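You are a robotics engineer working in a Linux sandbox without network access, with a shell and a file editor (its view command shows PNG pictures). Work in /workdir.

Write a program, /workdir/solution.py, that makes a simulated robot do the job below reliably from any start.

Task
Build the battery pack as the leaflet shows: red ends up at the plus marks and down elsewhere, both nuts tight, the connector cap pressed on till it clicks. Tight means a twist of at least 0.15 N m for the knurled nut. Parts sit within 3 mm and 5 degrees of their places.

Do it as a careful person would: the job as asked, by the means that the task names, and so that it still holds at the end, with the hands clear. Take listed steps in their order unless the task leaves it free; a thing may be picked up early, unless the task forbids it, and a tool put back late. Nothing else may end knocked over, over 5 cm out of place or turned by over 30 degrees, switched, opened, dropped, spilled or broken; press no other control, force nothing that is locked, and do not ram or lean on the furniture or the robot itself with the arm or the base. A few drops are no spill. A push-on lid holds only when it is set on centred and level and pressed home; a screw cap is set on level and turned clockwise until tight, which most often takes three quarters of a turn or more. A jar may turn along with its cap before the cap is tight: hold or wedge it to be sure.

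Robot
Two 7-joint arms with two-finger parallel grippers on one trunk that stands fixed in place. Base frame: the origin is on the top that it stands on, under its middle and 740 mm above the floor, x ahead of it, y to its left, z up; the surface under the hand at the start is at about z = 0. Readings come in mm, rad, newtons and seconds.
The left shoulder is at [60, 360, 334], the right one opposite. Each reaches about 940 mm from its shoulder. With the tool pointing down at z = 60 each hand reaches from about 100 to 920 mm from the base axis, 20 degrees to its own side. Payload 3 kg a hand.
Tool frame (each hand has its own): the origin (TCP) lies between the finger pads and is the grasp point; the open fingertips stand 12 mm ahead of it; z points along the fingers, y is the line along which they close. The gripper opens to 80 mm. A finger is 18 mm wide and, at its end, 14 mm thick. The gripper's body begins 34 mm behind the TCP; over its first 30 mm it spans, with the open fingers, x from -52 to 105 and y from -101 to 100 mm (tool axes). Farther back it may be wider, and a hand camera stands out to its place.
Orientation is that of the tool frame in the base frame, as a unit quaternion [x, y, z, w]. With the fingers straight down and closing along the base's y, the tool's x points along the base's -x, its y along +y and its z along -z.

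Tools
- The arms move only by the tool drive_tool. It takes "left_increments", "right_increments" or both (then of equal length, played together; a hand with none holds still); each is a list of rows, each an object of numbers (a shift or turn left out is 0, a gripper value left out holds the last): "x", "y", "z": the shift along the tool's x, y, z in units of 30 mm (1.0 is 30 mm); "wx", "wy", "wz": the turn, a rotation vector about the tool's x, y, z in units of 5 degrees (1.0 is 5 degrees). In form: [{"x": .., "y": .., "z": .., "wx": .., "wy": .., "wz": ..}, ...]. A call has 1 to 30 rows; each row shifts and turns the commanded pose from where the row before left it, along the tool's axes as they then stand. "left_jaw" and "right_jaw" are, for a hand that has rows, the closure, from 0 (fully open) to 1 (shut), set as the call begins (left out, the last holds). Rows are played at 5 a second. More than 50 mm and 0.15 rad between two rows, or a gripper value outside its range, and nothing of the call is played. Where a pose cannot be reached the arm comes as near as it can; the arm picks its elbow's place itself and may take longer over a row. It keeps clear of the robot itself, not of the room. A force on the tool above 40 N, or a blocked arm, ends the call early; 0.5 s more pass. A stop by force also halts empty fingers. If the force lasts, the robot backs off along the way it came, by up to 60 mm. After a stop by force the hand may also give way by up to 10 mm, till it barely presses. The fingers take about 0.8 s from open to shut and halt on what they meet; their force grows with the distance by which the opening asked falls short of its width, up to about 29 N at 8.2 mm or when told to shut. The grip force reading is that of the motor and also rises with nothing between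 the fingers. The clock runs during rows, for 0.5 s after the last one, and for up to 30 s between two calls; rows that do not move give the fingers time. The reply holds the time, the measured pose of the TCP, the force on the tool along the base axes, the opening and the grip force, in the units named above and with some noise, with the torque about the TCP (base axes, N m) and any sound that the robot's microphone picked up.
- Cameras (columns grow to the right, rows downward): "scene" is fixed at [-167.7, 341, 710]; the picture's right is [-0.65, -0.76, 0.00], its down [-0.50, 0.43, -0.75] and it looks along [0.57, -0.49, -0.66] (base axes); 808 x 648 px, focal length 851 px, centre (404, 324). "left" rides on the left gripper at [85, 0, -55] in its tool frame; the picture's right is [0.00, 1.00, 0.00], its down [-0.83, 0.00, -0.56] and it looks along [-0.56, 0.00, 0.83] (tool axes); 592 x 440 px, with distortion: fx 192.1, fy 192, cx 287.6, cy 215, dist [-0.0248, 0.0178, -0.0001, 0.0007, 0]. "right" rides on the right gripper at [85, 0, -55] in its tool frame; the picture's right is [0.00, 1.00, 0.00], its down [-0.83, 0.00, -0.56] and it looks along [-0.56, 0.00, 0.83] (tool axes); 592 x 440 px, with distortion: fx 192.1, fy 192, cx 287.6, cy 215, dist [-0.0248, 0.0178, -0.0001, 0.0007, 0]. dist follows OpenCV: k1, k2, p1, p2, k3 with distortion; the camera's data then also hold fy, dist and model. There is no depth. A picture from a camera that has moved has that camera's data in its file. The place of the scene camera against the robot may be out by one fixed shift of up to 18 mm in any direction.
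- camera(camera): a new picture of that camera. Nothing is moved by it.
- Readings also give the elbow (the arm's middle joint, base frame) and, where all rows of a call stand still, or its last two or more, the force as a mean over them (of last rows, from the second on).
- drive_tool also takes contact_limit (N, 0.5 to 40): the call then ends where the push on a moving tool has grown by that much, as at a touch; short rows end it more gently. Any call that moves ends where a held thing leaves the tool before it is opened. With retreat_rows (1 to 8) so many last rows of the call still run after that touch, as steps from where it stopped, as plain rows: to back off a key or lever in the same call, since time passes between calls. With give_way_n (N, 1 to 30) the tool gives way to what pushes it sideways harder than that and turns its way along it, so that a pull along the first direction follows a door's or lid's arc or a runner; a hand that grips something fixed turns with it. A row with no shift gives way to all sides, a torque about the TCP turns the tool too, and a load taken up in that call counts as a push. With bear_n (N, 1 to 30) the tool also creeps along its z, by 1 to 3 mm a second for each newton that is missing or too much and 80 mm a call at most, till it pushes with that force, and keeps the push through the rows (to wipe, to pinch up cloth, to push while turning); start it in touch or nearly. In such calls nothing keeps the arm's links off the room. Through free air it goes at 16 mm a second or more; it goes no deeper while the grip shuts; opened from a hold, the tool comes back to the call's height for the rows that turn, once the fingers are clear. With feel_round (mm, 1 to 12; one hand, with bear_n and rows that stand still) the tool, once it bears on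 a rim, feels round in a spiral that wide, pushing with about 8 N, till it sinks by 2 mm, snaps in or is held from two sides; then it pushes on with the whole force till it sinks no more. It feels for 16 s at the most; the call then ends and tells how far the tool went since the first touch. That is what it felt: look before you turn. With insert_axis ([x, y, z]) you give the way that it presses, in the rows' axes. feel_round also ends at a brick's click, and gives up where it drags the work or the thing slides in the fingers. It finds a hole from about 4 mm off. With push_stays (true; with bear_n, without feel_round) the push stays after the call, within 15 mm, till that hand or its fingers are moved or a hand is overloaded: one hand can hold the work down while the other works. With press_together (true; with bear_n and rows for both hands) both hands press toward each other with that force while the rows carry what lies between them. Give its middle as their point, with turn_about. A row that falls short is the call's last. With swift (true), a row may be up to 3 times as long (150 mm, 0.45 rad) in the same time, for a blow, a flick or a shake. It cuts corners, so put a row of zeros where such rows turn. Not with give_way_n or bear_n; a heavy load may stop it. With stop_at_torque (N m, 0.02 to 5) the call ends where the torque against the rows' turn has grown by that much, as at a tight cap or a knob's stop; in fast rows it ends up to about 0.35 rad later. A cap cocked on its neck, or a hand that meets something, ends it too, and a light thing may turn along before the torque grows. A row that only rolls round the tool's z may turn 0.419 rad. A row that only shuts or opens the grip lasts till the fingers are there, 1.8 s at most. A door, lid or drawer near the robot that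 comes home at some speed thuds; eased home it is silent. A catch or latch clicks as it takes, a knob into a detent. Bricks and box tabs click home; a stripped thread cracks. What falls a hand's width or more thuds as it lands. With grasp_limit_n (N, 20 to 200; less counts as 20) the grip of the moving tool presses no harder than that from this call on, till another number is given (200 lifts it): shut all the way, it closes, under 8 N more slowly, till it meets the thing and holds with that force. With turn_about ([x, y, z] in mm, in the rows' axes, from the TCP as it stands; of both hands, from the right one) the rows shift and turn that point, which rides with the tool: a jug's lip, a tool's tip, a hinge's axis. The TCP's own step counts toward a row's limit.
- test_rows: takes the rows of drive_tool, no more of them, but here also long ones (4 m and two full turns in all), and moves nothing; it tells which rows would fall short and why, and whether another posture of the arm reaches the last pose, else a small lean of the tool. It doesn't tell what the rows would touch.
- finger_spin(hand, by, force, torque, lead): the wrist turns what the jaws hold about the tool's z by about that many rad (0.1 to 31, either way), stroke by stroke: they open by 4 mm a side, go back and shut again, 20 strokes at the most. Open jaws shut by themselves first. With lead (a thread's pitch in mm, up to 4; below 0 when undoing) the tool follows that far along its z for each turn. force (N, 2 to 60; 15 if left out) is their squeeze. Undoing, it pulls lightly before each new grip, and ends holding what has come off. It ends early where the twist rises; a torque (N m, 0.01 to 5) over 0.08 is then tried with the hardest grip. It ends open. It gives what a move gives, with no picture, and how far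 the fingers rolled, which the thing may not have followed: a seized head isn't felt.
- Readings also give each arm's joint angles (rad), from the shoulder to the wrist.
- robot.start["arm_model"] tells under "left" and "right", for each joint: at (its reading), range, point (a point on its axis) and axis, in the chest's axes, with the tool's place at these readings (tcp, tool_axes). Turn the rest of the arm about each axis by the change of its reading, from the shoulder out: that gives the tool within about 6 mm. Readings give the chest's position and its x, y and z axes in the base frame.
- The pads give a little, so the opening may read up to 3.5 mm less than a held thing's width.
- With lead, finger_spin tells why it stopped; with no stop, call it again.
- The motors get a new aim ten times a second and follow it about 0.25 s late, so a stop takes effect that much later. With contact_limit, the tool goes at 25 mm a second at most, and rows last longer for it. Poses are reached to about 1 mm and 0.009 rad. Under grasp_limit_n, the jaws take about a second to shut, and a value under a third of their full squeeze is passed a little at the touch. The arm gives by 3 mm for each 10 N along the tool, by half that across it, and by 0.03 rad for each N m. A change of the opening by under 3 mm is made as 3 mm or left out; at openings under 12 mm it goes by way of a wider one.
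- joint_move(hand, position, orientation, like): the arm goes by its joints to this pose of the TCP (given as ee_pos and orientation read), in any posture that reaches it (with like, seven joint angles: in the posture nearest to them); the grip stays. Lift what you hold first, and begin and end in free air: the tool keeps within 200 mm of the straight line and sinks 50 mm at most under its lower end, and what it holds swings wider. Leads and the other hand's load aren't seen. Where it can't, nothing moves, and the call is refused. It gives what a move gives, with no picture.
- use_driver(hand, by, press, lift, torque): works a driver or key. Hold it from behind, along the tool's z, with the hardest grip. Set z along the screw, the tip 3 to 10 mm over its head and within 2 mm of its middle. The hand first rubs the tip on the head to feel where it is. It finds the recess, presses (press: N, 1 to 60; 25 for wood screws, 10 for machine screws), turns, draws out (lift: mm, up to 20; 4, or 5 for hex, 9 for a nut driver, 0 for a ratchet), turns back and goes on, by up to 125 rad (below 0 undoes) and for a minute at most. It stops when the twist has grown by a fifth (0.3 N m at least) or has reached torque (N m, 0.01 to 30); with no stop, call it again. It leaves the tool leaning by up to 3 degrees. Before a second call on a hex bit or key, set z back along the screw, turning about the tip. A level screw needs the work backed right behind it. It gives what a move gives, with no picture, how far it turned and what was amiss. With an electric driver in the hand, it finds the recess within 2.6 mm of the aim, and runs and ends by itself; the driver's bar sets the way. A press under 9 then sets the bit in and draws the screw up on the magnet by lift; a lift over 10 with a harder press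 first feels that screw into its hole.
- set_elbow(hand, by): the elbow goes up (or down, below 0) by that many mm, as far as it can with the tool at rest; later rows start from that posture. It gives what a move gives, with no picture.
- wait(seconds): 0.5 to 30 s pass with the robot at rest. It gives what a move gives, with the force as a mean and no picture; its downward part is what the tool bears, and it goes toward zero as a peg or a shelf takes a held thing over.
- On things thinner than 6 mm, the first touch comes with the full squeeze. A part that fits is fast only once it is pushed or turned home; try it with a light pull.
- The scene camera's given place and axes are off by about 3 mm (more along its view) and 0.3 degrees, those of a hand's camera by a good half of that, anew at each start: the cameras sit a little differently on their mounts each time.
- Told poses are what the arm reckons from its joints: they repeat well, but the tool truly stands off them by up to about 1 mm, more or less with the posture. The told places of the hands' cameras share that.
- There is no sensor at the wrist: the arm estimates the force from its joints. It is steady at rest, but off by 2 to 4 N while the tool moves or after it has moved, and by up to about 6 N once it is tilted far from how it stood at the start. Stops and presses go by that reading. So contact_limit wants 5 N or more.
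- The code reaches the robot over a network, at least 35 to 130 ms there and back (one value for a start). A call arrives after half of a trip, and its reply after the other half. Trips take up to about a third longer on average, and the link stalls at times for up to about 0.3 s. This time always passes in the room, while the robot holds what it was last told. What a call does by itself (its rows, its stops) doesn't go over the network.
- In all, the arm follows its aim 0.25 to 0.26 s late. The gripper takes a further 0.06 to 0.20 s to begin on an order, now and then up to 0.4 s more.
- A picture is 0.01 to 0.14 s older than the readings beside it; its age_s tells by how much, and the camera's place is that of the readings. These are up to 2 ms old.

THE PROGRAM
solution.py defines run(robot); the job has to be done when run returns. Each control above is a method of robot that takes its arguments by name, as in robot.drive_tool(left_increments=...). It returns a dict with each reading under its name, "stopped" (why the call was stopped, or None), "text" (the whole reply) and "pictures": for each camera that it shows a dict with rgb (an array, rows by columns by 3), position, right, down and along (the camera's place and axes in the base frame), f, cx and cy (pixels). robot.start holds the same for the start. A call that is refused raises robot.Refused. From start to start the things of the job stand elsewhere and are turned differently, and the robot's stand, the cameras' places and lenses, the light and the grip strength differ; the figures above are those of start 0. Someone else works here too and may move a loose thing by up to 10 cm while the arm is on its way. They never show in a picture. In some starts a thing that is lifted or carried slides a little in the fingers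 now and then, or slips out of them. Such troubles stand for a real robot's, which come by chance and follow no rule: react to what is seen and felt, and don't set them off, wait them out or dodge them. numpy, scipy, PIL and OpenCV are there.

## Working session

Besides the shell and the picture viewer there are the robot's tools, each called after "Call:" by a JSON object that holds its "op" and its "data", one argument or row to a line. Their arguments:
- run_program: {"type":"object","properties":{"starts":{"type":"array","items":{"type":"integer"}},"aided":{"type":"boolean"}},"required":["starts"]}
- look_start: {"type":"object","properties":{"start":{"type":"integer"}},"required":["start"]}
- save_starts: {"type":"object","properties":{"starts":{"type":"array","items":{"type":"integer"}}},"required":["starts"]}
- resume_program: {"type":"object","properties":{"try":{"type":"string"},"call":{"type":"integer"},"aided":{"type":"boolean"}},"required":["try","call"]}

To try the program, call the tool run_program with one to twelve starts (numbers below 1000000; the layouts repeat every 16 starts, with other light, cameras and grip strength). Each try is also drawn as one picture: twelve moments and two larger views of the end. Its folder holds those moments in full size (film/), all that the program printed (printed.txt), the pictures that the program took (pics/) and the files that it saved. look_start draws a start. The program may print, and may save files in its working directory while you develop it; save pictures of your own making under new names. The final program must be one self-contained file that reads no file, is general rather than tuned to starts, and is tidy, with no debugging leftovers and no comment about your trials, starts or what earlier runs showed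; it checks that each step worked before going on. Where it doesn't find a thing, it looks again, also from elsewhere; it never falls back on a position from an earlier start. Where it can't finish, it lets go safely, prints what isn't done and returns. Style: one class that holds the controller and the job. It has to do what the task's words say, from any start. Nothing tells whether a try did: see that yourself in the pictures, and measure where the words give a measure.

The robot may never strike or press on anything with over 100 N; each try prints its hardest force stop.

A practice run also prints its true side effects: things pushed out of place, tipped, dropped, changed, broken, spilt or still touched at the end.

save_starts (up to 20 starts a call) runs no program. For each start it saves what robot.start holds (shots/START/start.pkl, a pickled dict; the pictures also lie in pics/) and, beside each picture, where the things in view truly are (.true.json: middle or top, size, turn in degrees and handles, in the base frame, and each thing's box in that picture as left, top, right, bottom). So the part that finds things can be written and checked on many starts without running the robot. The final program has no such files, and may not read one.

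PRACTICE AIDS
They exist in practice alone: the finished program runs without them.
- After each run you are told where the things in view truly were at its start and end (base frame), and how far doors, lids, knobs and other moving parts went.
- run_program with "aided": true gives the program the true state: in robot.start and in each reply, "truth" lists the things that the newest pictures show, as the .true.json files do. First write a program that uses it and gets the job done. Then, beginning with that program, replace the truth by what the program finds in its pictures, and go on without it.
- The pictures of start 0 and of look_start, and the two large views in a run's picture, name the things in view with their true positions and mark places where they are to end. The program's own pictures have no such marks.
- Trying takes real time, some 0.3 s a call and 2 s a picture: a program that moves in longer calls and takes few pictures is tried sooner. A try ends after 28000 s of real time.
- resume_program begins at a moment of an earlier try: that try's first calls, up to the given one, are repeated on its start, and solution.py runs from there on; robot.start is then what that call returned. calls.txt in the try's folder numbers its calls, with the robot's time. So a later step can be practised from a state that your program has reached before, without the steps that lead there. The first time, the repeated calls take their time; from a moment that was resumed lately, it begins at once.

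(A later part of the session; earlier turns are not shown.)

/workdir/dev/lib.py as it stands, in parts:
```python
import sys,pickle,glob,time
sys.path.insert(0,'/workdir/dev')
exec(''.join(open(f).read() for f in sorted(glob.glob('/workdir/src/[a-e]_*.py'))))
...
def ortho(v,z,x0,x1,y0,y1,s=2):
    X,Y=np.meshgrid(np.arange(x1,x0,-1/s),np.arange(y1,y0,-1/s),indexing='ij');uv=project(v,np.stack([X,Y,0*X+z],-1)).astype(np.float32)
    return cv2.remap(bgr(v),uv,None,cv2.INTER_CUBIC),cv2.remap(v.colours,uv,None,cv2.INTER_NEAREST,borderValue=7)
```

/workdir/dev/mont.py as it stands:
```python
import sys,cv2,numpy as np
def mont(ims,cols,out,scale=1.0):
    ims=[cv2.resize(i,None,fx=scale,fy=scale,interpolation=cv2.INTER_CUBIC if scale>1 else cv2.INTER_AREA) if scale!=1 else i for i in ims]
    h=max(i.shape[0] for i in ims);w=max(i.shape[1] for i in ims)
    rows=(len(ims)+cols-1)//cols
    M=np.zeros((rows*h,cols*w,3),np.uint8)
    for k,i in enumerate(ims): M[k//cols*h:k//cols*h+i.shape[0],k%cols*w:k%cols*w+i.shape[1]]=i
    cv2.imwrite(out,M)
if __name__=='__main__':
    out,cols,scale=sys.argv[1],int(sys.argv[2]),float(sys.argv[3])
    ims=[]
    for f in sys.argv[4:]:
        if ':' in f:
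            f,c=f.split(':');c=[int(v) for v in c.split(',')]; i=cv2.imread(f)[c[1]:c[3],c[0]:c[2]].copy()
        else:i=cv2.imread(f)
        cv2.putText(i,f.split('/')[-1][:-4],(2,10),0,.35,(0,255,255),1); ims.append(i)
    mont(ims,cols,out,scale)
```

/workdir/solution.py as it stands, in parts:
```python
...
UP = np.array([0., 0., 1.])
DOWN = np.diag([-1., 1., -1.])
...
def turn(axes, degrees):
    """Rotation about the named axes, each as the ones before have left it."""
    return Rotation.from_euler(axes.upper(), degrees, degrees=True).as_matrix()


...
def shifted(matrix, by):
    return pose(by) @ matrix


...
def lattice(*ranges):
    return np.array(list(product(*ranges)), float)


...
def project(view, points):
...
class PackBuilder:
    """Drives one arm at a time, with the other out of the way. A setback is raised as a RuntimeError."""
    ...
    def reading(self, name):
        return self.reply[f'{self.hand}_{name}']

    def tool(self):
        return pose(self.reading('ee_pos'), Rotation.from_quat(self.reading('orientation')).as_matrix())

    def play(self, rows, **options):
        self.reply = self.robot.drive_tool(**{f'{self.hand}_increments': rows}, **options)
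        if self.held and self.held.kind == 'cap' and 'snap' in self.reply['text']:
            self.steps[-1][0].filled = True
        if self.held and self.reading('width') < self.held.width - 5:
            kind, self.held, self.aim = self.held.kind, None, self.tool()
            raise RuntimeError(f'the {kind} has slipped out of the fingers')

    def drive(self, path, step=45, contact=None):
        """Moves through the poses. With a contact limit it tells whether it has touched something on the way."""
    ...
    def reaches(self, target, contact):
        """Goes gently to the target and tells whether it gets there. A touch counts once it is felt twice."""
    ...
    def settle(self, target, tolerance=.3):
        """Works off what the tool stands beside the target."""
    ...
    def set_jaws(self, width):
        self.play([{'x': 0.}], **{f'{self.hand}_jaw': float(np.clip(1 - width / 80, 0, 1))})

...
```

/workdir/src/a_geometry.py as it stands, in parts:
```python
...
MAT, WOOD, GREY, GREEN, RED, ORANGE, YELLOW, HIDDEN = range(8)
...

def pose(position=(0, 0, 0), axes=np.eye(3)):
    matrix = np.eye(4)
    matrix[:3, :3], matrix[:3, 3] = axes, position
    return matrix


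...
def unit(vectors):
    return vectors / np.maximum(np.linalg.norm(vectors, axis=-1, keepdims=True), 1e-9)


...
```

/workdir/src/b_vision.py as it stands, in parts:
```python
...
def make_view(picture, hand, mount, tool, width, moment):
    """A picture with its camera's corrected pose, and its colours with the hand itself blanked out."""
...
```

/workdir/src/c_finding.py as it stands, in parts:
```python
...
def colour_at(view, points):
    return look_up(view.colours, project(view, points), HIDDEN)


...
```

Call:
{"op": "run_program", "data": {
  "starts": [80,89,81,82,83,85,87,88,94,95]
}}

```text
start 80: the program ran to its end; ended at 1379 s after 714 calls; force stops 0; side effects: none; picture: runs/045_start80/film.png
truly, at the start (base frame, mm): lithium cell middle [362.0, 178.0, 47.0], turned -90.0 degrees; lithium cell middle [200.0, 8.0, 33.0], turned 132.0 degrees; lithium cell middle [514.0, 140.0, 9.0], turned -92.0 degrees; lithium cell middle [424.0, 132.0, 47.0], turned 120.0 degrees; lithium cell middle [362.0, 86.0, 47.0], turned -170.0 degrees; lithium cell middle [424.0, 86.0, 47.0], turned -100.0 degrees; lithium cell middle [447.0, -18.0, 47.0], turned -131.0 degrees; lithium cell middle [313.0, 72.0, 47.0], turned -133.0 degrees; rod sleeve middle [367.0, 230.0, 15.0], turned 177.0 degrees; contact bridge middle [248.0, -74.0, 22.0], turned 54.0 degrees; rod sleeve middle [274.0, -211.0, 29.0], turned 154.0 degrees; contact bridge middle [197.0, -370.0, 8.0], turned -136.0 degrees; cell collar middle [414.0, -304.0, 24.0], turned 93.0 degrees; pack cover middle [344.0, -272.0, 25.0], turned -90.0 degrees; knurled nut middle [195.0, 86.0, 10.0], turned 90.0 degrees; knurled nut middle [255.0, -5.0, 21.0], turned -90.0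 degrees
truly, at the end (base frame, mm): lithium cell middle [328.0, -104.0, 52.0], turned -90.0 degrees; lithium cell middle [328.0, -81.0, 52.0], turned 70.0 degrees; lithium cell middle [329.0, -58.0, 52.0], turned -70.0 degrees; lithium cell middle [329.0, -35.0, 52.0], turned -160.0 degrees; contact bridge middle [340.0, -47.0, 92.0], turned 0.0 degrees; contact bridge middle [340.0, -93.0, 92.0], turned 180.0 degrees; cell collar middle [340.0, -70.0, 80.0], turned 90.0 degrees; pack cover middle [339.0, -70.0, 93.0], turned -90.0 degrees; knurled nut middle [339.0, -130.0, 103.0], turned -1.0 degrees; knurled nut middle [340.0, -10.0, 103.0], turned -119.0 degrees; connector cap middle [339.0, -158.0, 39.0], turned 90.0 degrees; orange crew t-shirt middle [98.0, -650.0, 30.0], its own corners (two of the hem, then the upper outer ends) [[21.0, -629.0, 2.0], [87.0, -679.0, 5.0], [86.0, -736.0, 1.0], [43.0, -561.0, 1.0]], the middle of its top edge [197.0, -675.0, 9.0], 18% lying open; cell holder middle [340.0, -84.0, 60.0], turned -90.0 degrees; battery kit leaflet middle [595.0, -112.0, 133.0], turned -90.0 degrees; folded orange t-shirt middle [90.0, -1073.0, 31.0], turned -89.0 degrees; battery kit board middle [340.0, -70.0, 13.0], turned -90.0 degrees
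The pack is built.

start 89: the program ran to its end; ended at 1554 s after 709 calls; force stops 0; side effects: none; picture: runs/045_start89/film.png
truly, at the start (base frame, mm): lithium cell middle [362.0, 178.0, 47.0], turned -90.0 degrees; lithium cell middle [219.0, 31.0, 47.0], turned 10.0 degrees; lithium cell middle [458.0, -33.0, 47.0], turned 86.0 degrees; lithium cell middle [424.0, 132.0, 47.0], turned 120.0 degrees; lithium cell middle [362.0, 86.0, 47.0], turned -170.0 degrees; lithium cell middle [424.0, 86.0, 47.0], turned -100.0 degrees; lithium cell middle [492.0, 1.0, 33.0], turned -75.0 degrees; lithium cell middle [495.0, -137.0, 33.0], turned 15.0 degrees; rod sleeve middle [227.0, 222.0, 15.0], turned -37.0 degrees; contact bridge middle [200.0, -207.0, 18.0], turned 119.0 degrees; rod sleeve middle [433.0, 238.0, 15.0], turned -98.0 degrees; contact bridge middle [221.0, -316.0, 22.0], turned -173.0 degrees; cell collar middle [430.0, -268.0, 24.0], turned -90.0 degrees; pack cover middle [344.0, -272.0, 25.0], turned -90.0 degrees; knurled nut middle [181.0, 100.0, 7.0], turned 105.0 degrees; knurled nut middle [275.0, -17.0, 21.0], turned 148.0 degrees
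truly, at the end (base frame, mm): lithium cell middle [329.0, -35.0, 52.0], turned 76.0 degrees; contact bridge middle [340.0, -93.0, 92.0], turned 89.0 degrees; contact bridge middle [340.0, -47.0, 92.0], turned 179.0 degrees; cell collar middle [340.0, -70.0, 80.0], turned -91.0 degrees; pack cover middle [340.0, -70.0, 93.0], turned -91.0 degrees; knurled nut middle [340.0, -130.0, 103.0], turned -93.0 degrees; knurled nut middle [340.0, -10.0, 103.0], turned 88.0 degrees; connector cap middle [339.0, -158.0, 39.0], turned -90.0 degrees; orange crew t-shirt middle [99.0, -650.0, 30.0], its own corners (two of the hem, then the upper outer ends) [[21.0, -629.0, 2.0], [87.0, -679.0, 5.0], [86.0, -736.0, 1.0], [43.0, -561.0, 1.0]], the middle of its top edge [197.0, -675.0, 9.0], 18% lying open; battery kit leaflet middle [615.0, -70.0, 133.0], turned -90.0 degrees; cell holder middle [340.0, -85.0, 60.0], turned -90.0 degrees; folded orange t-shirt middle [90.0, -1073.0, 31.0], turned -89.0 degrees; battery kit board middle [340.0, -70.0, 13.0], turned -90.0 degrees; folded orange t-shirt middle [99.0, -1068.0, 10.0], turned -91.0 degrees
Setback: the nut has not become tight
The pack is built.

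start 81: the program ran to its end; ended at 1201 s after 597 calls; force stops 0; side effects: none; picture: runs/045_start81/film.png
truly, at the start (base frame, mm): lithium cell middle [362.0, 178.0, 47.0], turned -90.0 degrees; lithium cell middle [376.0, 225.0, 33.0], turned 179.0 degrees; lithium cell middle [480.0, 83.0, 33.0], turned 41.0 degrees; lithium cell middle [424.0, 132.0, 47.0], turned 120.0 degrees; lithium cell middle [362.0, 86.0, 47.0], turned -170.0 degrees; lithium cell middle [424.0, 86.0, 47.0], turned -100.0 degrees; lithium cell middle [438.0, -2.0, 47.0], turned 46.0 degrees; lithium cell middle [397.0, 49.0, 47.0], turned 177.0 degrees; rod sleeve middle [241.0, 155.0, 29.0], turned -34.0 degrees; contact bridge middle [199.0, -16.0, 18.0], turned -33.0 degrees; rod sleeve middle [315.0, 207.0, 29.0], turned -126.0 degrees; contact bridge middle [247.0, -322.0, 22.0], turned -164.0 degrees; cell collar middle [430.0, -268.0, 24.0], turned -90.0 degrees; pack cover middle [344.0, -272.0, 25.0], turned -90.0 degrees; knurled nut middle [284.0, 60.0, 21.0], turned -38.0 degrees; knurled nut middle [283.0, -15.0, 21.0], turned -54.0 degrees
truly, at the end (base frame, mm): contact bridge middle [339.0, -93.0, 92.0], turned 0.0 degrees; contact bridge middle [340.0, -48.0, 92.0], turned 180.0 degrees; cell collar middle [340.0, -70.0, 80.0], turned -90.0 degrees; pack cover middle [340.0, -70.0, 93.0], turned -90.0 degrees; knurled nut middle [340.0, -10.0, 103.0], turned -106.0 degrees; knurled nut middle [339.0, -130.0, 103.0], turned -128.0 degrees; connector cap middle [339.0, -158.0, 39.0], turned -90.0 degrees; orange crew t-shirt middle [98.0, -650.0, 30.0], its own corners (two of the hem, then the upper outer ends) [[21.0,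 -629.0, 2.0], [87.0, -679.0, 5.0], [86.0, -736.0, 1.0], [43.0, -561.0, 1.0]], the middle of its top edge [197.0, -675.0, 9.0], 18% lying open; battery kit leaflet middle [613.0, -80.0, 133.0], turned -92.0 degrees; cell holder middle [340.0, -85.0, 60.0], turned -90.0 degrees; folded orange t-shirt middle [90.0, -1073.0, 31.0], turned -89.0 degrees; battery kit board middle [340.0, -70.0, 13.0], turned -90.0 degrees; folded orange t-shirt middle [98.0, -1068.0, 10.0], turned -91.0 degrees
The pack is built.

start 82: the program ran to its end; ended at 1511 s after 759 calls; force stops 0; side effects: none; picture: runs/045_start82/film.png
truly, at the start (base frame, mm): lithium cell middle [312.0, 228.0, 47.0], turned -90.0 degrees; lithium cell middle [220.0, 134.0, 47.0], turned -104.0 degrees; lithium cell middle [452.0, -83.0, 24.0], turned 91.0 degrees; lithium cell middle [374.0, 182.0, 47.0], turned 120.0 degrees; lithium cell middle [312.0, 136.0, 47.0], turned -170.0 degrees; lithium cell middle [374.0, 136.0, 47.0], turned -100.0 degrees; lithium cell middle [360.0, -85.0, 47.0], turned 115.0 degrees; lithium cell middle [348.0, -121.0, 47.0], turned -109.0 degrees; rod sleeve middle [348.0, 276.0, 6.0], turned 175.0 degrees; contact bridge middle [164.0, 158.0, 22.0], turned -105.0 degrees; rod sleeve middle [384.0, 284.0, 15.0], turned -178.0 degrees; contact bridge middle [190.0, -306.0, 19.0], turned 38.0 degrees; cell collar middle [385.0, -244.0, 24.0], turned 93.0 degrees; pack cover middle [294.0, -222.0, 25.0], turned -90.0 degrees; knurled nut middle [141.0, 100.0, 7.0], turned -129.0 degrees; knurled nut middle [214.0, 20.0, 21.0], turned 76.0 degrees
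truly, at the end (base frame, mm): contact bridge middle [290.0, 3.0, 92.0], turned -91.0 degrees; contact bridge middle [290.0, -43.0, 92.0], turned 89.0 degrees; cell collar middle [290.0, -20.0, 80.0], turned 89.0 degrees; pack cover middle [290.0, -20.0, 93.0], turned -91.0 degrees; knurled nut middle [290.0, 40.0, 103.0], turned -139.0 degrees; knurled nut middle [290.0, -80.0, 103.0], turned 53.0 degrees; connector cap middle [289.0, -108.0, 39.0], turned -90.0 degrees; battery kit leaflet middle [564.0, -48.0, 133.0], turned -87.0 degrees; cell holder middle [290.0, -34.0, 60.0], turned -90.0 degrees; folded orange t-shirt middle [40.0, -1023.0, 31.0], turned -89.0 degrees; battery kit board middle [290.0, -20.0, 13.0], turned -90.0 degrees; folded orange t-shirt middle [48.0, -1018.0, 10.0], turned -91.0 degrees
The pack is built.

start 83: the program ran to its end; ended at 1341 s after 658 calls; force stops 0; side effects: none; picture: runs/045_start83/film.png
truly, at the start (base frame, mm): lithium cell middle [362.0, 178.0, 47.0], turned -90.0 degrees; lithium cell middle [242.0, 135.0, 47.0], turned -154.0 degrees; lithium cell middle [423.0, -155.0, 47.0], turned 75.0 degrees; lithium cell middle [424.0, 132.0, 47.0], turned 120.0 degrees; lithium cell middle [362.0, 86.0, 47.0], turned -170.0 degrees; lithium cell middle [424.0, 86.0, 47.0], turned -100.0 degrees; lithium cell middle [454.0, -105.0, 47.0], turned -4.0 degrees; lithium cell middle [436.0, -6.0, 47.0], turned -149.0 degrees; rod sleeve middle [232.0, 57.0, 29.0], turned -116.0 degrees; contact bridge middle [267.0, -51.0, 22.0], turned 143.0 degrees; rod sleeve middle [220.0, -198.0, 29.0], turned -142.0 degrees; contact bridge middle [218.0, -357.0, 19.0], turned 152.0 degrees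; cell collar middle [430.0, -268.0, 24.0], turned -90.0 degrees; pack cover middle [344.0, -272.0, 25.0], turned -90.0 degrees; knurled nut middle [276.0, 26.0, 21.0], turned 96.0 degrees; knurled nut middle [195.0, -24.0, 7.0], turned 16.0 degrees
truly, at the end (base frame, mm): lithium cell middle [328.0, -105.0, 52.0], turned 17.0 degrees; lithium cell middle [328.0, -35.0, 52.0], turned 176.0 degrees; lithium cell middle [328.0, -81.0, 52.0], turned -12.0 degrees; lithium cell middle [328.0, -58.0, 52.0], turned 21.0 degrees; contact bridge middle [340.0, -93.0, 92.0], turned 0.0 degrees; contact bridge middle [340.0, -48.0, 92.0], turned 89.0 degrees; cell collar middle [340.0, -70.0, 80.0], turned -90.0 degrees; pack cover middle [340.0, -70.0, 93.0], turned -91.0 degrees; knurled nut middle [340.0, -10.0, 103.0], turned 103.0 degrees; knurled nut middle [339.0, -130.0, 103.0], turned -81.0 degrees; connector cap middle [339.0, -158.0, 39.0], turned -90.0 degrees; orange crew t-shirt middle [98.0, -650.0, 30.0], its own corners (two of the hem, then the upper outer ends) [[21.0, -629.0, 2.0], [87.0, -679.0, 5.0], [86.0, -736.0, 1.0], [43.0, -561.0, 1.0]], the middle of its top edge [197.0, -675.0, 9.0], 18% lying open; battery kit leaflet middle [620.0, -79.0, 133.0], turned -89.0 degrees; cell holder middle [340.0, -84.0, 60.0], turned -90.0 degrees; folded orange t-shirt middle [90.0, -1073.0, 31.0], turned -89.0 degrees; battery kit board middle [340.0, -70.0, 13.0], turned -90.0 degrees
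Setback: a bridge seems to be gone from where it was
The pack is built.

start 85: the program ran to its end; ended at 1387 s after 698 calls; force stops 0; side effects: none; picture: runs/045_start85/film.png
truly, at the start (base frame, mm): lithium cell middle [362.0, 178.0, 47.0], turned -90.0 degrees; lithium cell middle [371.0, 227.0, 33.0], turned 124.0 degrees; lithium cell middle [306.0, 54.0, 47.0], turned -55.0 degrees; lithium cell middle [424.0, 132.0, 47.0], turned 120.0 degrees; lithium cell middle [362.0, 86.0, 47.0], turned -170.0 degrees; lithium cell middle [424.0, 86.0, 47.0], turned -100.0 degrees; lithium cell middle [459.0, -137.0, 47.0], turned 118.0 degrees; lithium cell middle [433.0, -33.0, 47.0], turned -48.0 degrees; contact bridge middle [223.0, -205.0, 22.0], turned -154.0 degrees; rod sleeve middle [200.0, -135.0, 15.0], turned -53.0 degrees; contact bridge middle [194.0, -301.0, 15.0], turned -90.0 degrees; cell collar middle [430.0, -268.0, 24.0], turned -90.0 degrees; pack cover middle [344.0, -272.0, 25.0], turned -90.0 degrees; connector cap middle [237.0, -134.0, 22.0], turned -4.0 degrees; battery kit leaflet middle [593.0, -56.0, 133.0], turned -93.0 degrees; wire reel middle [665.0, 280.0, 21.0], turned -171.0 degrees
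truly, at the end (base frame, mm): lithium cell middle [329.0, -105.0, 52.0], turned -61.0 degrees; lithium cell middle [329.0, -82.0, 52.0], turned 138.0 degrees; lithium cell middle [329.0, -36.0, 52.0], turned -55.0 degrees; lithium cell middle [329.0, -59.0, 52.0], turned 127.0 degrees; contact bridge middle [340.0, -48.0, 92.0], turned 180.0 degrees; rod sleeve middle [340.0, -130.0, 55.0], turned 51.0 degrees; contact bridge middle [340.0, -93.0, 92.0], turned 0.0 degrees; cell collar middle [341.0, -70.0, 80.0], turned -90.0 degrees; pack cover middle [340.0, -70.0, 93.0], turned -91.0 degrees; knurled nut middle [340.0, -10.0, 103.0], turned -29.0 degrees; knurled nut middle [340.0, -130.0, 103.0], turned 101.0 degrees; connector cap middle [340.0, -158.0, 39.0], turned 90.0 degrees; battery kit leaflet middle [593.0, -56.0, 133.0], turned -93.0 degrees; orange crew t-shirt middle [99.0, -650.0, 30.0], its own corners (two of the hem, then the upper outer ends) [[21.0, -629.0, 2.0], [87.0, -679.0, 5.0], [86.0, -736.0, 1.0], [43.0, -561.0, 1.0]], the middle of its top edge [197.0, -675.0, 9.0], 18% lying open; cell holder middle [340.0, -84.0, 60.0], turned -90.0 degrees; folded orange t-shirt middle [90.0, -1073.0, 31.0], turned -89.0 degrees
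Setback: the cell has slipped out of the fingers
The pack is built.

start 87: the program ran to its end; ended at 1410 s after 702 calls; force stops 0; side effects: none; picture: runs/045_start87/film.png
truly, at the start (base frame, mm): lithium cell middle [362.0, 178.0, 47.0], turned -90.0 degrees; lithium cell middle [234.0, 109.0, 47.0], turned -77.0 degrees; lithium cell middle [502.0, -78.0, 24.0], turned -48.0 degrees; lithium cell middle [424.0, 132.0, 47.0], turned 120.0 degrees; lithium cell middle [362.0, 86.0, 47.0], turned -170.0 degrees; lithium cell middle [424.0, 86.0, 47.0], turned -100.0 degrees; lithium cell middle [492.0, -179.0, 33.0], turned 174.0 degrees; lithium cell middle [491.0, -140.0, 33.0], turned 17.0 degrees; rod sleeve middle [233.0, -127.0, 29.0], turned 126.0 degrees; contact bridge middle [277.0, -203.0, 22.0], turned -99.0 degrees; rod sleeve middle [226.0, -76.0, 29.0], turned 118.0 degrees; contact bridge middle [229.0, -302.0, 22.0], turned 57.0 degrees; cell collar middle [430.0, -268.0, 24.0], turned -90.0 degrees; pack cover middle [344.0, -272.0, 25.0], turned -90.0 degrees; knurled nut middle [227.0, 70.0, 21.0], turned 90.0 degrees; knurled nut middle [192.0, -47.0, 7.0], turned 71.0 degrees
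truly, at the end (base frame, mm): contact bridge middle [340.0, -93.0, 92.0], turned -91.0 degrees; contact bridge middle [340.0, -47.0, 92.0], turned 89.0 degrees; cell collar middle [340.0, -70.0, 80.0], turned -91.0 degrees; pack cover middle [340.0, -70.0, 93.0], turned -90.0 degrees; knurled nut middle [341.0, -10.0, 103.0], turned 100.0 degrees; knurled nut middle [340.0, -130.0, 103.0], turned -11.0 degrees; connector cap middle [339.0, -158.0, 39.0], turned 90.0 degrees; orange crew t-shirt middle [98.0, -650.0, 30.0], its own corners (two of the hem, then the upper outer ends) [[21.0, -629.0, 2.0], [87.0, -679.0, 5.0], [86.0, -736.0, 1.0], [43.0, -561.0, 1.0]], the middle of its top edge [197.0, -675.0, 9.0], 18% lying open; battery kit leaflet middle [615.0, -70.0, 133.0], turned -90.0 degrees; cell holder middle [340.0, -84.0, 60.0], turned -90.0 degrees; folded orange t-shirt middle [90.0, -1073.0, 31.0], turned -89.0 degrees; battery kit board middle [340.0, -70.0, 13.0], turned -90.0 degrees; folded orange t-shirt middle [98.0, -1068.0, 10.0], turned -91.0 degrees
Setback: the cap is not seen under the hand
The pack is built.

start 88: the program ran to its end; ended at 1626 s after 847 calls; force stops 0; side effects: none; picture: runs/045_start88/film.png
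truly, at the start (base frame, mm): lithium cell middle [362.0, 178.0, 47.0], turned -90.0 degrees; lithium cell middle [217.0, 176.0, 47.0], turned -117.0 degrees; lithium cell middle [362.0, 132.0, 47.0], turned 50.0 degrees; lithium cell middle [424.0, 132.0, 47.0], turned 120.0 degrees; lithium cell middle [362.0, 86.0, 47.0], turned -170.0 degrees; lithium cell middle [424.0, 86.0, 47.0], turned -100.0 degrees; lithium cell middle [501.0, -93.0, 27.0], turned 122.0 degrees; lithium cell middle [444.0, -174.0, 47.0], turned -74.0 degrees; rod sleeve middle [199.0, 222.0, 15.0], turned -149.0 degrees; contact bridge middle [255.0, -181.0, 22.0], turned 84.0 degrees; rod sleeve middle [294.0, -113.0, 29.0], turned -88.0 degrees; contact bridge middle [238.0, -379.0, 8.0], turned -63.0 degrees; cell collar middle [430.0, -268.0, 24.0], turned -90.0 degrees; pack cover middle [344.0, -272.0, 25.0], turned -90.0 degrees; knurled nut middle [179.0, 62.0, 7.0], turned -91.0 degrees; knurled nut middle [275.0, -3.0, 21.0], turned -176.0 degrees
truly, at the end (base frame, mm): contact bridge middle [340.0, -48.0, 92.0], turned 90.0 degrees; contact bridge middle [340.0, -93.0, 92.0], turned -90.0 degrees; cell collar middle [340.0, -70.0, 80.0], turned -90.0 degrees; pack cover middle [340.0, -71.0, 93.0], turned -91.0 degrees; knurled nut middle [340.0, -130.0, 103.0], turned 7.0 degrees; knurled nut middle [340.0, -10.0, 103.0], turned -95.0 degrees; connector cap middle [339.0, -158.0, 39.0], turned -90.0 degrees; battery kit leaflet middle [607.0, -72.0, 133.0], turned -91.0 degrees; orange crew t-shirt middle [99.0, -650.0, 30.0], its own corners (two of the hem, then the upper outer ends) [[21.0, -629.0, 2.0], [87.0, -679.0, 5.0], [86.0, -736.0, 1.0], [43.0, -561.0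, 1.0]], the middle of its top edge [197.0, -675.0, 9.0], 18% lying open; cell holder middle [340.0, -85.0, 60.0], turned -90.0 degrees; folded orange t-shirt middle [90.0, -1073.0, 31.0], turned -89.0 degrees; battery kit board middle [340.0, -70.0, 13.0], turned -90.0 degrees; folded orange t-shirt middle [99.0, -1068.0, 10.0], turned -91.0 degrees
Setback: the cell has slipped out of the fingers
The pack is built.

start 94: the program ran to its end; ended at 1256 s after 671 calls; force stops 0; side effects: none; picture: runs/045_start94/film.png
truly, at the start (base frame, mm): lithium cell middle [362.0, 178.0, 47.0], turned -90.0 degrees; lithium cell middle [288.0, 7.0, 47.0], turned -98.0 degrees; lithium cell middle [483.0, 16.0, 33.0], turned 75.0 degrees; lithium cell middle [424.0, 132.0, 47.0], turned 120.0 degrees; lithium cell middle [362.0, 86.0, 47.0], turned -170.0 degrees; lithium cell middle [424.0, 86.0, 47.0], turned -100.0 degrees; lithium cell middle [457.0, -37.0, 47.0], turned -153.0 degrees; lithium cell middle [406.0, -97.0, 47.0], turned -54.0 degrees; rod sleeve middle [221.0, 222.0, 15.0], turned -54.0 degrees; contact bridge middle [225.0, -164.0, 22.0], turned 107.0 degrees; rod sleeve middle [399.0, 227.0, 15.0], turned -101.0 degrees; contact bridge middle [196.0, -295.0, 17.0], turned -129.0 degrees; cell collar middle [422.0, -290.0, 24.0], turned 78.0 degrees; pack cover middle [344.0, -272.0, 25.0], turned -90.0 degrees; knurled nut middle [238.0, 130.0, 21.0], turned -136.0 degrees; knurled nut middle [255.0, 82.0, 21.0], turned -11.0 degrees
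truly, at the end (base frame, mm): contact bridge middle [340.0, -48.0, 92.0], turned 89.0 degrees; contact bridge middle [340.0, -93.0, 92.0], turned 90.0 degrees; cell collar middle [340.0, -71.0, 80.0], turned 89.0 degrees; pack cover middle [341.0, -71.0, 93.0], turned -91.0 degrees; knurled nut middle [340.0, -10.0, 103.0], turned 147.0 degrees; knurled nut middle [339.0, -130.0, 103.0], turned -47.0 degrees; connector cap middle [339.0, -158.0, 39.0], turned 90.0 degrees; orange crew t-shirt middle [98.0, -650.0, 30.0], its own corners (two of the hem, then the upper outer ends) [[21.0, -629.0, 2.0], [87.0, -679.0, 5.0], [86.0, -736.0, 1.0], [43.0, -561.0, 1.0]], the middle of its top edge [197.0, -675.0, 9.0], 18% lying open; battery kit leaflet middle [608.0, -78.0, 133.0], turned -90.0 degrees; cell holder middle [340.0, -85.0, 60.0], turned -90.0 degrees; folded orange t-shirt middle [90.0, -1073.0, 31.0], turned -89.0 degrees; battery kit board middle [340.0, -70.0, 13.0], turned -90.0 degrees; folded orange t-shirt middle [98.0, -1068.0, 10.0], turned -91.0 degrees
The pack is built.

start 95: the program ran to its end; ended at 1688 s after 933 calls; force stops 0; side effects: none; picture: runs/045_start95/film.png
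truly, at the start (base frame, mm): lithium cell middle [362.0, 178.0, 47.0], turned -90.0 degrees; lithium cell middle [247.0, 12.0, 47.0], turned -95.0 degrees; lithium cell middle [485.0, 98.0, 33.0], turned 123.0 degrees; lithium cell middle [424.0, 132.0, 47.0], turned 120.0 degrees; lithium cell middle [362.0, 86.0, 47.0], turned -170.0 degrees; lithium cell middle [424.0, 86.0, 47.0], turned -100.0 degrees; lithium cell middle [389.0, -6.0, 47.0], turned 0.0 degrees; lithium cell middle [391.0, -82.0, 47.0], turned -53.0 degrees; rod sleeve middle [193.0, 98.0, 6.0], turned -91.0 degrees; contact bridge middle [276.0, -118.0, 22.0], turned -103.0 degrees; rod sleeve middle [456.0, 208.0, 29.0], turned 174.0 degrees; contact bridge middle [226.0, -379.0, 8.0], turned 109.0 degrees; cell collar middle [430.0, -268.0, 24.0], turned -90.0 degrees; pack cover middle [344.0, -272.0, 25.0], turned -90.0 degrees; knurled nut middle [252.0, 96.0, 21.0], turned -111.0 degrees; knurled nut middle [279.0, -43.0, 21.0], turned 52.0 degrees
truly, at the end (base frame, mm): contact bridge middle [341.0, -48.0, 92.0], turned -91.0 degrees; contact bridge middle [340.0, -93.0, 92.0], turned 89.0 degrees; cell collar middle [340.0, -70.0, 80.0], turned -91.0 degrees; pack cover middle [340.0, -70.0, 93.0], turned -91.0 degrees; knurled nut middle [341.0, -10.0, 103.0], turned 168.0 degrees; knurled nut middle [340.0, -130.0, 103.0], turned 16.0 degrees; connector cap middle [339.0, -158.0, 39.0], turned 90.0 degrees; orange crew t-shirt middle [99.0, -650.0, 30.0], its own corners (two of the hem, then the upper outer ends) [[21.0, -629.0, 2.0], [87.0, -679.0, 5.0], [86.0, -736.0, 1.0], [43.0, -561.0, 1.0]], the middle of its top edge [197.0, -675.0, 9.0], 18% lying open; cell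 holder middle [340.0, -84.0, 60.0], turned -90.0 degrees; battery kit leaflet middle [623.0, -77.0, 133.0], turned -90.0 degrees; folded orange t-shirt middle [90.0, -1073.0, 31.0], turned -89.0 degrees; battery kit board middle [340.0, -70.0, 13.0], turned -90.0 degrees; folded orange t-shirt middle [99.0, -1068.0, 10.0], turned -91.0 degrees
Setback: the left arm fell short: None
Setback: the sleeve has slipped out of the fingers
Setback: the cap has slipped out of the fingers
The pack is built.
```

```bash
cd /workdir; cat > /tmp/pol.py <<'EOF'
import sys; sys.path.insert(0,'/workdir/dev')
from lib import *
import json
from PIL import Image
def load(f):
    d=json.load(open(f[:-3]+'json')); d['rgb']=np.array(Image.open(f).convert('RGB'))
    a,dn,r=map(np.array,(d['along'],d['down'],d['right'])); z=unit(.83*a-.56*dn); x=np.cross(r,z); T=pose(np.array(d['position'])-85*x+55*z,np.c_[x,r,z])
    return make_view(d,'left',pose(),T,30,0)
rows=[]
for s in (80,89,81,82,83,85,87,88,94,95):
    B=np.array((290,-20.) if s%16==2 else (340,-70.))
    fs=sorted([f for f in glob.glob('/workdir/runs/045_start%d/pics/*.png'%s) if 'scene' not in f and '/000' not in f],key=lambda f:int(f.split('/')[-1].split('_')[0]))
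    best=(-1,None);empty=None
    for k,f in enumerate(fs):
        p=np.array(json.load(open(f[:-3]+'json'))['position'])
        off=np.linalg.norm(p[:2]-B)
        if off>130 or p[2]<150: continue
        v=load(f)
        if empty is None and k>=3: empty=v
        tops=np.c_[B+np.array([(a,b) for a in(-11.5,11.5) for b in(-34.5,-11.5,11.5,34.5)]),np.full(8,84.5)]
        ring=np.array([(6.5*np.cos(t),6.5*np.sin(t),0) for t in np.arange(0,6.2,.4)])
        c=np.array([colour_at(v,t+ring) for t in tops]); red=(c==RED).mean(1)
        sc=np.sort(red)[-4:].mean()-np.sort(red)[:4].mean()-(c==HIDDEN).mean()*3+k*1e-3
        if sc>best[0]: best=(sc,v,f)
    a=ortho(empty,40.5,B[0]-42,B[0]+42,B[1]-100,B[1]+80,2.2)[0]; b=ortho(best[1],84.5,B[0]-42,B[0]+42,B[1]-100,B[1]+80,2.2)[0]
    im=np.hstack([a,b]); im=(255*(im/255.)**.75).astype(np.uint8); cv2.putText(im,str(s),(3,18),0,.6,(255,255,255),2); rows.append(im)
cv2.imwrite('/tmp/pol.png',np.hstack([np.vstack(rows[:5]),np.vstack(rows[5:])]))
EOF
OMP_NUM_THREADS=1 python /tmp/pol.py; grep -n "finger_spin" runs/045_start89/calls.txt; tail -n 2 runs/045_start89/calls.txt; for s in 80 81 82 83 85 87 88 94 95; do echo $s $(grep -c finger_spin runs/045_start$s/calls.txt); done
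```

```text
542:542 864.6 s finger_spin
543:543 914.9 s finger_spin
544:544 971.6 s finger_spin
617:617 1149.7 s finger_spin
618:618 1200.6 s finger_spin
619:619 1262.4 s finger_spin
620:620 1318.8 s finger_spin
648:648 1429.2 s finger_spin
649:649 1471.2 s finger_spin
708 1552.6 s drive_tool
709 1553.8 s joint_move
80 6
81 6
82 6
83 8
85 7
87 7
88 6
94 6
95 6
```

View /tmp/pol.png

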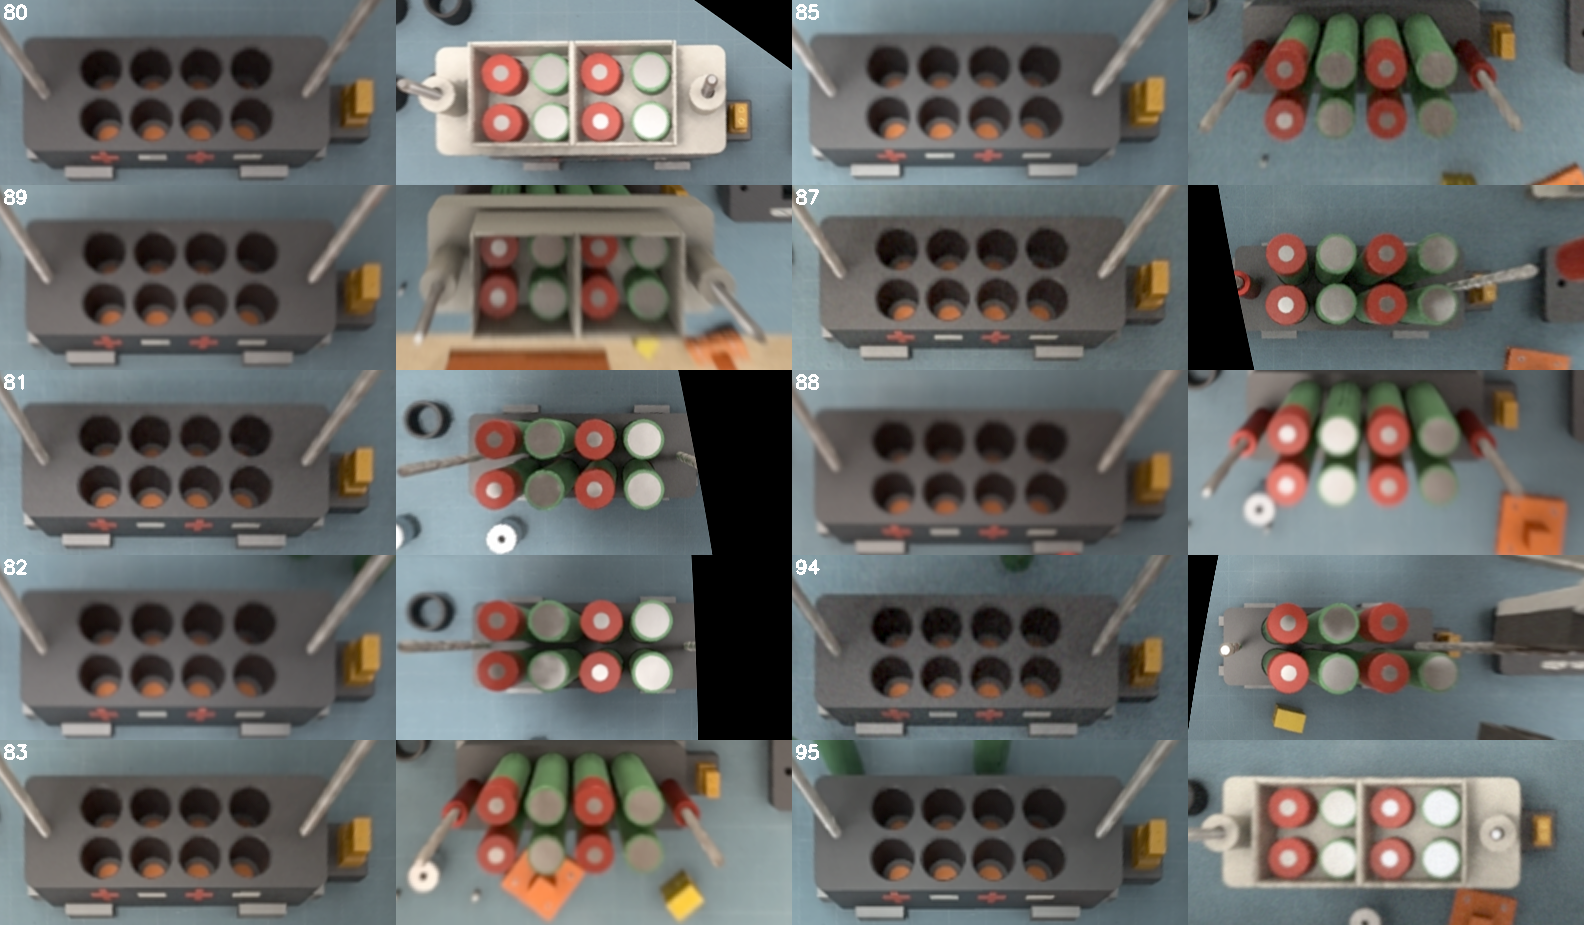

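```bash
cd /workdir; cp solution.py final_045.py; cmp solution.py runs/045_start89/solution.py && echo same; cat > /tmp/end.py <<'EOF'
exec(open('/tmp/pol.py').read().split('rows=[]')[0])
ends=[];sl=[]
for s in (80,89,81,82,83,85,87,88,94,95):
    im=cv2.imread('/workdir/runs/045_start%d/film.png'%s)[600:1000,70:570]; im=cv2.resize(im,(320,256),interpolation=cv2.INTER_AREA); cv2.putText(im,str(s),(3,18),0,.6,(255,255,255),2); ends.append(im)
    B=np.array((290,-20.) if s%16==2 else (340,-70.))
    fs=sorted([f for f in glob.glob('/workdir/runs/045_start%d/pics/*.png'%s) if 'scene' not in f and '/000' not in f],key=lambda f:int(f.split('/')[-1].split('_')[0]))
    best=(-1,None)
    for f in fs:
        p=np.array(json.load(open(f[:-3]+'json'))['position'])
        if np.linalg.norm(p[:2]-B)>260 or abs(p[0]-B[0])<30: continue
        v=load(f)
        r=[(colour_at(v,np.c_[np.tile(B+(0,y),(8,1)),np.linspace(44,62,8)])==RED).mean() for y in(-60,60)]
        sc=min(r)+50/np.linalg.norm(p-np.r_[B,60])
        if sc>best[0]: best=(sc,v)
    v=best[1]; uv=project(v,lattice((B[0]-28,B[0]+28),(B[1]-80,B[1]+80),(30,100))); c=(uv.max(0)+uv.min(0))/2; k=min(320/np.ptp(uv[:,0]),220/np.ptp(uv[:,1]))
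    im=cv2.warpAffine(bgr(v),np.array([[k,0,160-k*c[0]],[0,k,110-k*c[1]]]),(320,220),flags=cv2.INTER_CUBIC); sl.append(im)
cv2.imwrite('/tmp/end.png',np.vstack([np.hstack(ends[:5]),np.hstack(sl[:5]),np.hstack(ends[5:]),np.hstack(sl[5:])]))
EOF
OMP_NUM_THREADS=1 python /tmp/end.py
cp final_045.py solution.py; cat >> solution.py <<'EOF'


def run(robot):
    np.set_printoptions(precision=3, suppress=True, linewidth=200)
    st = __import__('pickle').load(open('/workdir/shots/0/start.pkl', 'rb'))
    b = PackBuilder.__new__(PackBuilder); b.robot = robot; b.reply = robot.wait(seconds=.5); b.held = None
    b.hand = 'left' if abs(b.reply['left_ee_pos'][1]) < abs(b.reply['right_ee_pos'][1]) else 'right'
    b.aim = b.tool(); print(b.hand, b.reading('ee_pos'))
    for y in (-130, -10):
        at = pose((340, y, 110.5), turn('z', -45 if b.hand == 'left' else 45) @ DOWN)
        b.drive([shifted(at, 60 * UP)]); b.set_jaws(36); b.settle(shifted(at, 25 * UP)); b.reaches(shifted(b.aim, -25 * UP), 8)
        b.set_jaws(0); t0 = np.array(robot.wait(seconds=1)[b.hand + '_ft_torque']); out = []
        for k in range(8):
            b.play([{'wz': .25}, {'x': 0.}, {'x': 0.}]); out.append(round(float(b.reading('ft_torque')[2] - t0[2]), 2))
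            if abs(out[-1]) > .24: break
        print('nut at y', y, 'width', b.reading('width'), 'twist per 1.25 deg', out)
        b.aim = b.tool(); b.set_jaws(36); b.drive([shifted(b.aim, 60 * UP)])
EOF
```

```text
same
```

View /tmp/end.png

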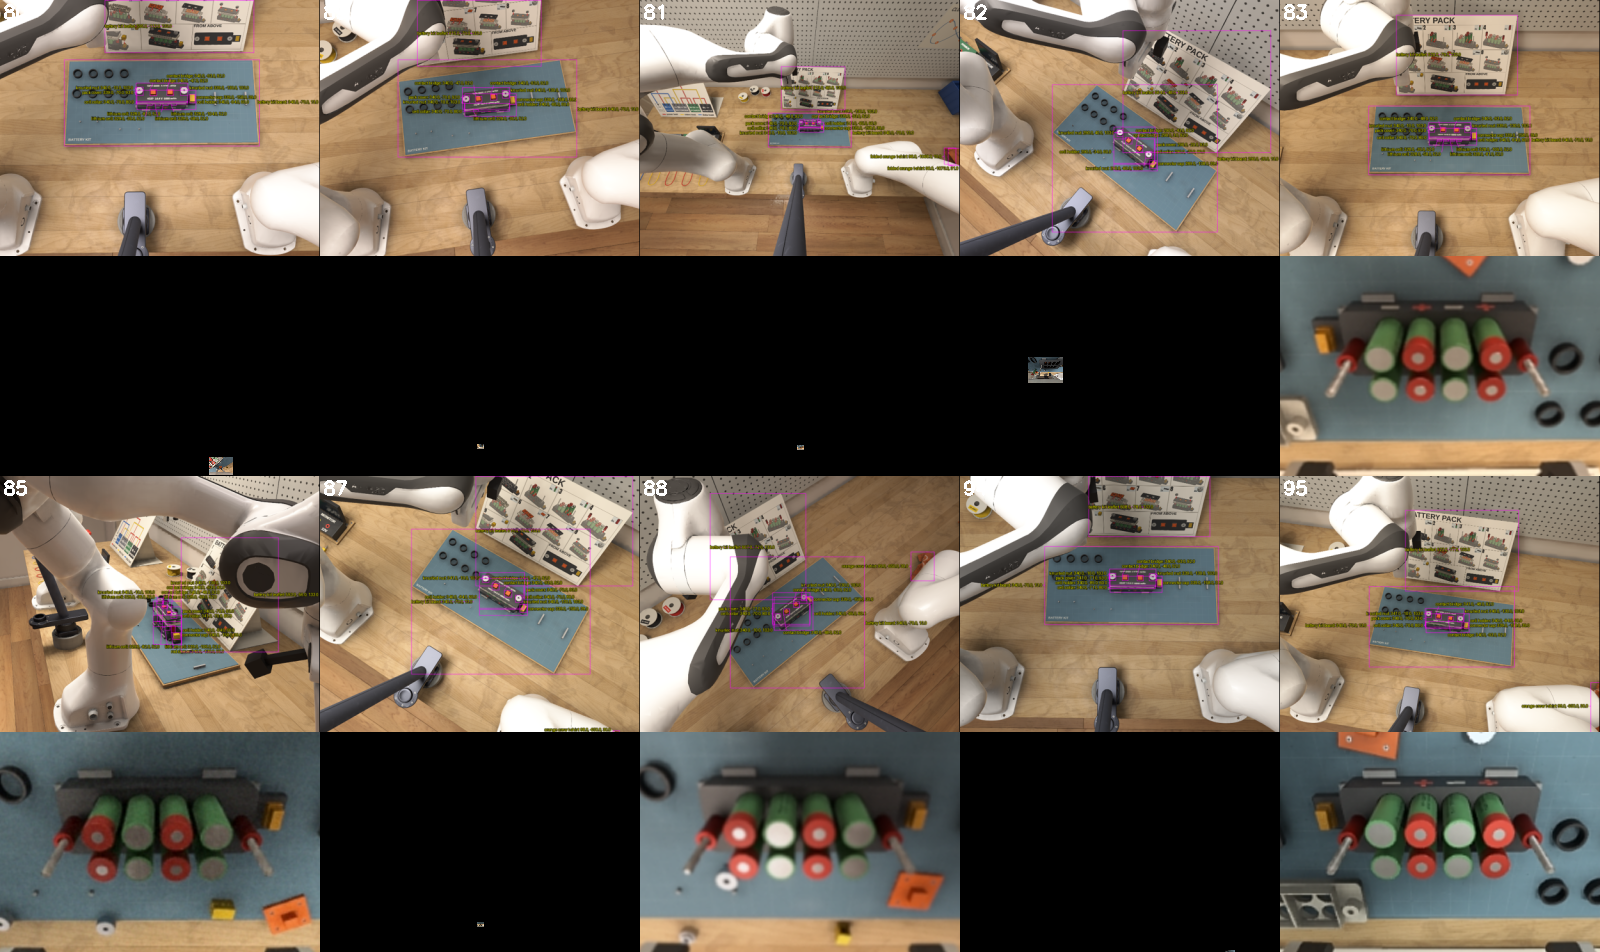

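Call:
{"op": "resume_program", "data": {
  "try": "045_start89",
  "call": 709
}}

```text
start 89: the program ran to its end; ended at 1603 s after 39 calls; force stops 0; side effects: none; picture: runs/046_start89/film.png
truly, at the start (base frame, mm): lithium cell middle [362.0, 178.0, 47.0], turned -90.0 degrees; lithium cell middle [219.0, 31.0, 47.0], turned 10.0 degrees; lithium cell middle [458.0, -33.0, 47.0], turned 86.0 degrees; lithium cell middle [424.0, 132.0, 47.0], turned 120.0 degrees; lithium cell middle [362.0, 86.0, 47.0], turned -170.0 degrees; lithium cell middle [424.0, 86.0, 47.0], turned -100.0 degrees; lithium cell middle [492.0, 1.0, 33.0], turned -75.0 degrees; lithium cell middle [495.0, -137.0, 33.0], turned 15.0 degrees; rod sleeve middle [227.0, 222.0, 15.0], turned -37.0 degrees; contact bridge middle [200.0, -207.0, 18.0], turned 119.0 degrees; rod sleeve middle [433.0, 238.0, 15.0], turned -98.0 degrees; contact bridge middle [221.0, -316.0, 22.0], turned -173.0 degrees; cell collar middle [430.0, -268.0, 24.0], turned -90.0 degrees; pack cover middle [344.0, -272.0, 25.0], turned -90.0 degrees; knurled nut middle [181.0, 100.0, 7.0], turned 105.0 degrees; knurled nut middle [275.0, -17.0, 21.0], turned 148.0 degrees
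truly, at the end (base frame, mm): lithium cell middle [329.0, -81.0, 52.0], turned -180.0 degrees; lithium cell middle [329.0, -35.0, 52.0], turned 76.0 degrees; contact bridge middle [340.0, -93.0, 92.0], turned 89.0 degrees; cell collar middle [340.0, -71.0, 80.0], turned -91.0 degrees; pack cover middle [340.0, -70.0, 93.0], turned -91.0 degrees; knurled nut middle [340.0, -130.0, 103.0], turned -95.0 degrees; connector cap middle [339.0, -158.0, 39.0], turned -90.0 degrees; cell holder middle [340.0, -85.0, 60.0], turned -90.0 degrees; battery kit board middle [340.0, -70.0, 13.0], turned -90.0 degrees; battery kit leaflet middle [615.0, -70.0, 133.0], turned -90.0 degrees; orange crew t-shirt middle [99.0, -650.0, 30.0], its own corners (two of the hem, then the upper outer ends) [[21.0, -629.0, 2.0], [87.0, -679.0, 5.0], [86.0, -736.0, 1.0], [43.0, -561.0, 1.0]], the middle of its top edge [197.0, -675.0, 9.0], 18% lying open; folded orange t-shirt middle [90.0, -1073.0, 31.0], turned -89.0 degrees; folded orange t-shirt middle [99.0, -1068.0, 10.0], turned -91.0 degrees
left [411.1, 64.6, 387.5]
nut at y -130 width 18.9 twist per 1.25 deg [-0.08, 0.01, 0.17, 0.16, 0.11, 0.09, 0.12, 0.18]
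nut at y -10 width 18.9 twist per 1.25 deg [0.14, 0.14, 0.15, 0.16, 0.13, 0.05, 0.08, 0.07]
```

```bash
cd /workdir; grep -h "^      finger" runs/03[5-9]*/log.txt runs/040*/log.txt | sed 's/.*F \[[^]]*\] w [0-9.]* //' | sed -E 's/rolled[^.;|]*/rolled N/; s/[0-9]+\.[0-9]+ rad/N rad/g; s/[0-9]+ strokes/N strokes/' | cut -c1-200 | sort | uniq -c | sort -rn | head -n 30; grep -h "^      finger" runs/040_start52/log.txt | cut -c1-330
cp final_045.py solution.py; cat >> solution.py <<'EOF'


def run(robot):
    r = robot.wait(seconds=.5)
    hand = 'left' if abs(r['left_ee_pos'][1]) < abs(r['right_ee_pos'][1]) else 'right'
    print(hand, r[hand + '_ee_pos'], r[hand + '_grasp_force'])
    for by, force in ((14.5, 15), (14.5, 15), (31, 15), (12, 60), (14.5, 15), (6, 60)):
        r = robot.finger_spin(hand=hand, by=by, force=force, lead=.8, torque=.25)
        print(by, force, r[hand + '_ee_pos'], r['stopped'], [l for l in r['text'].split('\n') if not l.startswith(('time', 'left_', 'right_', 'chest'))])
EOF
```

```text
     30 fingers rolled N.504 | strokes: 6
     13 fingers rolled N.708 | strokes: 6
      7 fingers rolled N.85 | strokes: 7
      5 fingers rolled N.897 | strokes: 7
      4 fingers rolled N.504 | strokes: 7
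      2 fingers rolled N.882 | strokes: 6
      2 fingers rolled N.675 | strokes: 7
      2 fingers rolled N.581 | strokes: 6
      2 fingers rolled N.294 | strokes: 4 | stopped: it turns too hard, or the strokes slip, at about 0.23 N m
      2 fingers rolled N.071 | strokes: 7
      1 fingers rolled N.93 | strokes: 6
      1 fingers rolled N.912 | strokes: 5 | stopped: the twist at the wrist rose to the torque asked for
      1 fingers rolled N.802 | strokes: 7
      1 fingers rolled N.791 | strokes: 6 | stopped: it turns too hard, or the strokes slip, at about 0.21 N m
      1 fingers rolled N.747 | strokes: 4 | stopped: the twist at the wrist rose to the torque asked for
      1 fingers rolled N.741 | strokes: 5
      1 fingers rolled N.73 | strokes: 4 | stopped: the twist at the wrist rose to the torque asked for
      1 fingers rolled N.727 | strokes: 5 | stopped: it turns too hard, or the strokes slip, at about 0.22 N m
      1 fingers rolled N.701 | strokes: 7 | stopped: the twist at the wrist rose to the torque asked for
      1 fingers rolled N.697 | strokes: 5 | stopped: it turns too hard, or the strokes slip, at about 0.24 N m
      1 fingers rolled N.679 | strokes: 5 | stopped: the twist at the wrist rose to the torque asked for
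      1 fingers rolled N.664 | strokes: 6 | stopped: it turns too hard, or the strokes slip, at about 0.21 N m
      1 fingers rolled N.641 | strokes: 3 | stopped: the twist at the wrist rose to the torque asked for
      1 fingers rolled N.628 | strokes: 7
      1 fingers rolled N.573 | strokes: 4 | stopped: the twist at the wrist rose to the torque asked for
      1 fingers rolled N.548 | strokes: 7
      1 fingers rolled N.533 | strokes: 6
      1 fingers rolled N.5 | strokes: 7
      1 fingers rolled N.486 | strokes: 6
      1 fingers rolled N.453 | strokes: 7
      finger [339.4 -59.4 112.1] F [-0.1, -0.5, -0.5] w 31.5 fingers rolled: 14.504 | strokes: 6
      finger [339.3 -60.1 108.6] F [1.0, -0.9, -0.9] w 31.2 fingers rolled: 14.504 | strokes: 6
      finger [340.  -59.6 109.9] F [-0.1, -1.6, -0.1] w 31.2 fingers rolled: 14.207 | strokes: 7 | stopped: the twist at the wrist rose to the torque asked for
      finger [ 339.7 -179.2  111.4] F [-0.7, -0.9, -0.5] w 31.2 fingers rolled: 11.345 | strokes: 8
      finger [ 343.7 -178.1  116.4] F [-0.8, 0.0, 0.5] w 0.0 fingers rolled: 6.283 | strokes: 3 | stopped: the grip shut on nothing
      finger [ 339.8 -179.6  111.7] F [-0.9, -1.4, -0.5] w 31.5 fingers rolled: 14.504 | strokes: 6
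      finger [ 339.5 -179.7  111.3] F [0.3, -0.2, -0.1] w 30.8 fingers rolled: 7.679 | strokes: 5 | stopped: the twist at the wrist rose to the torque asked for
```

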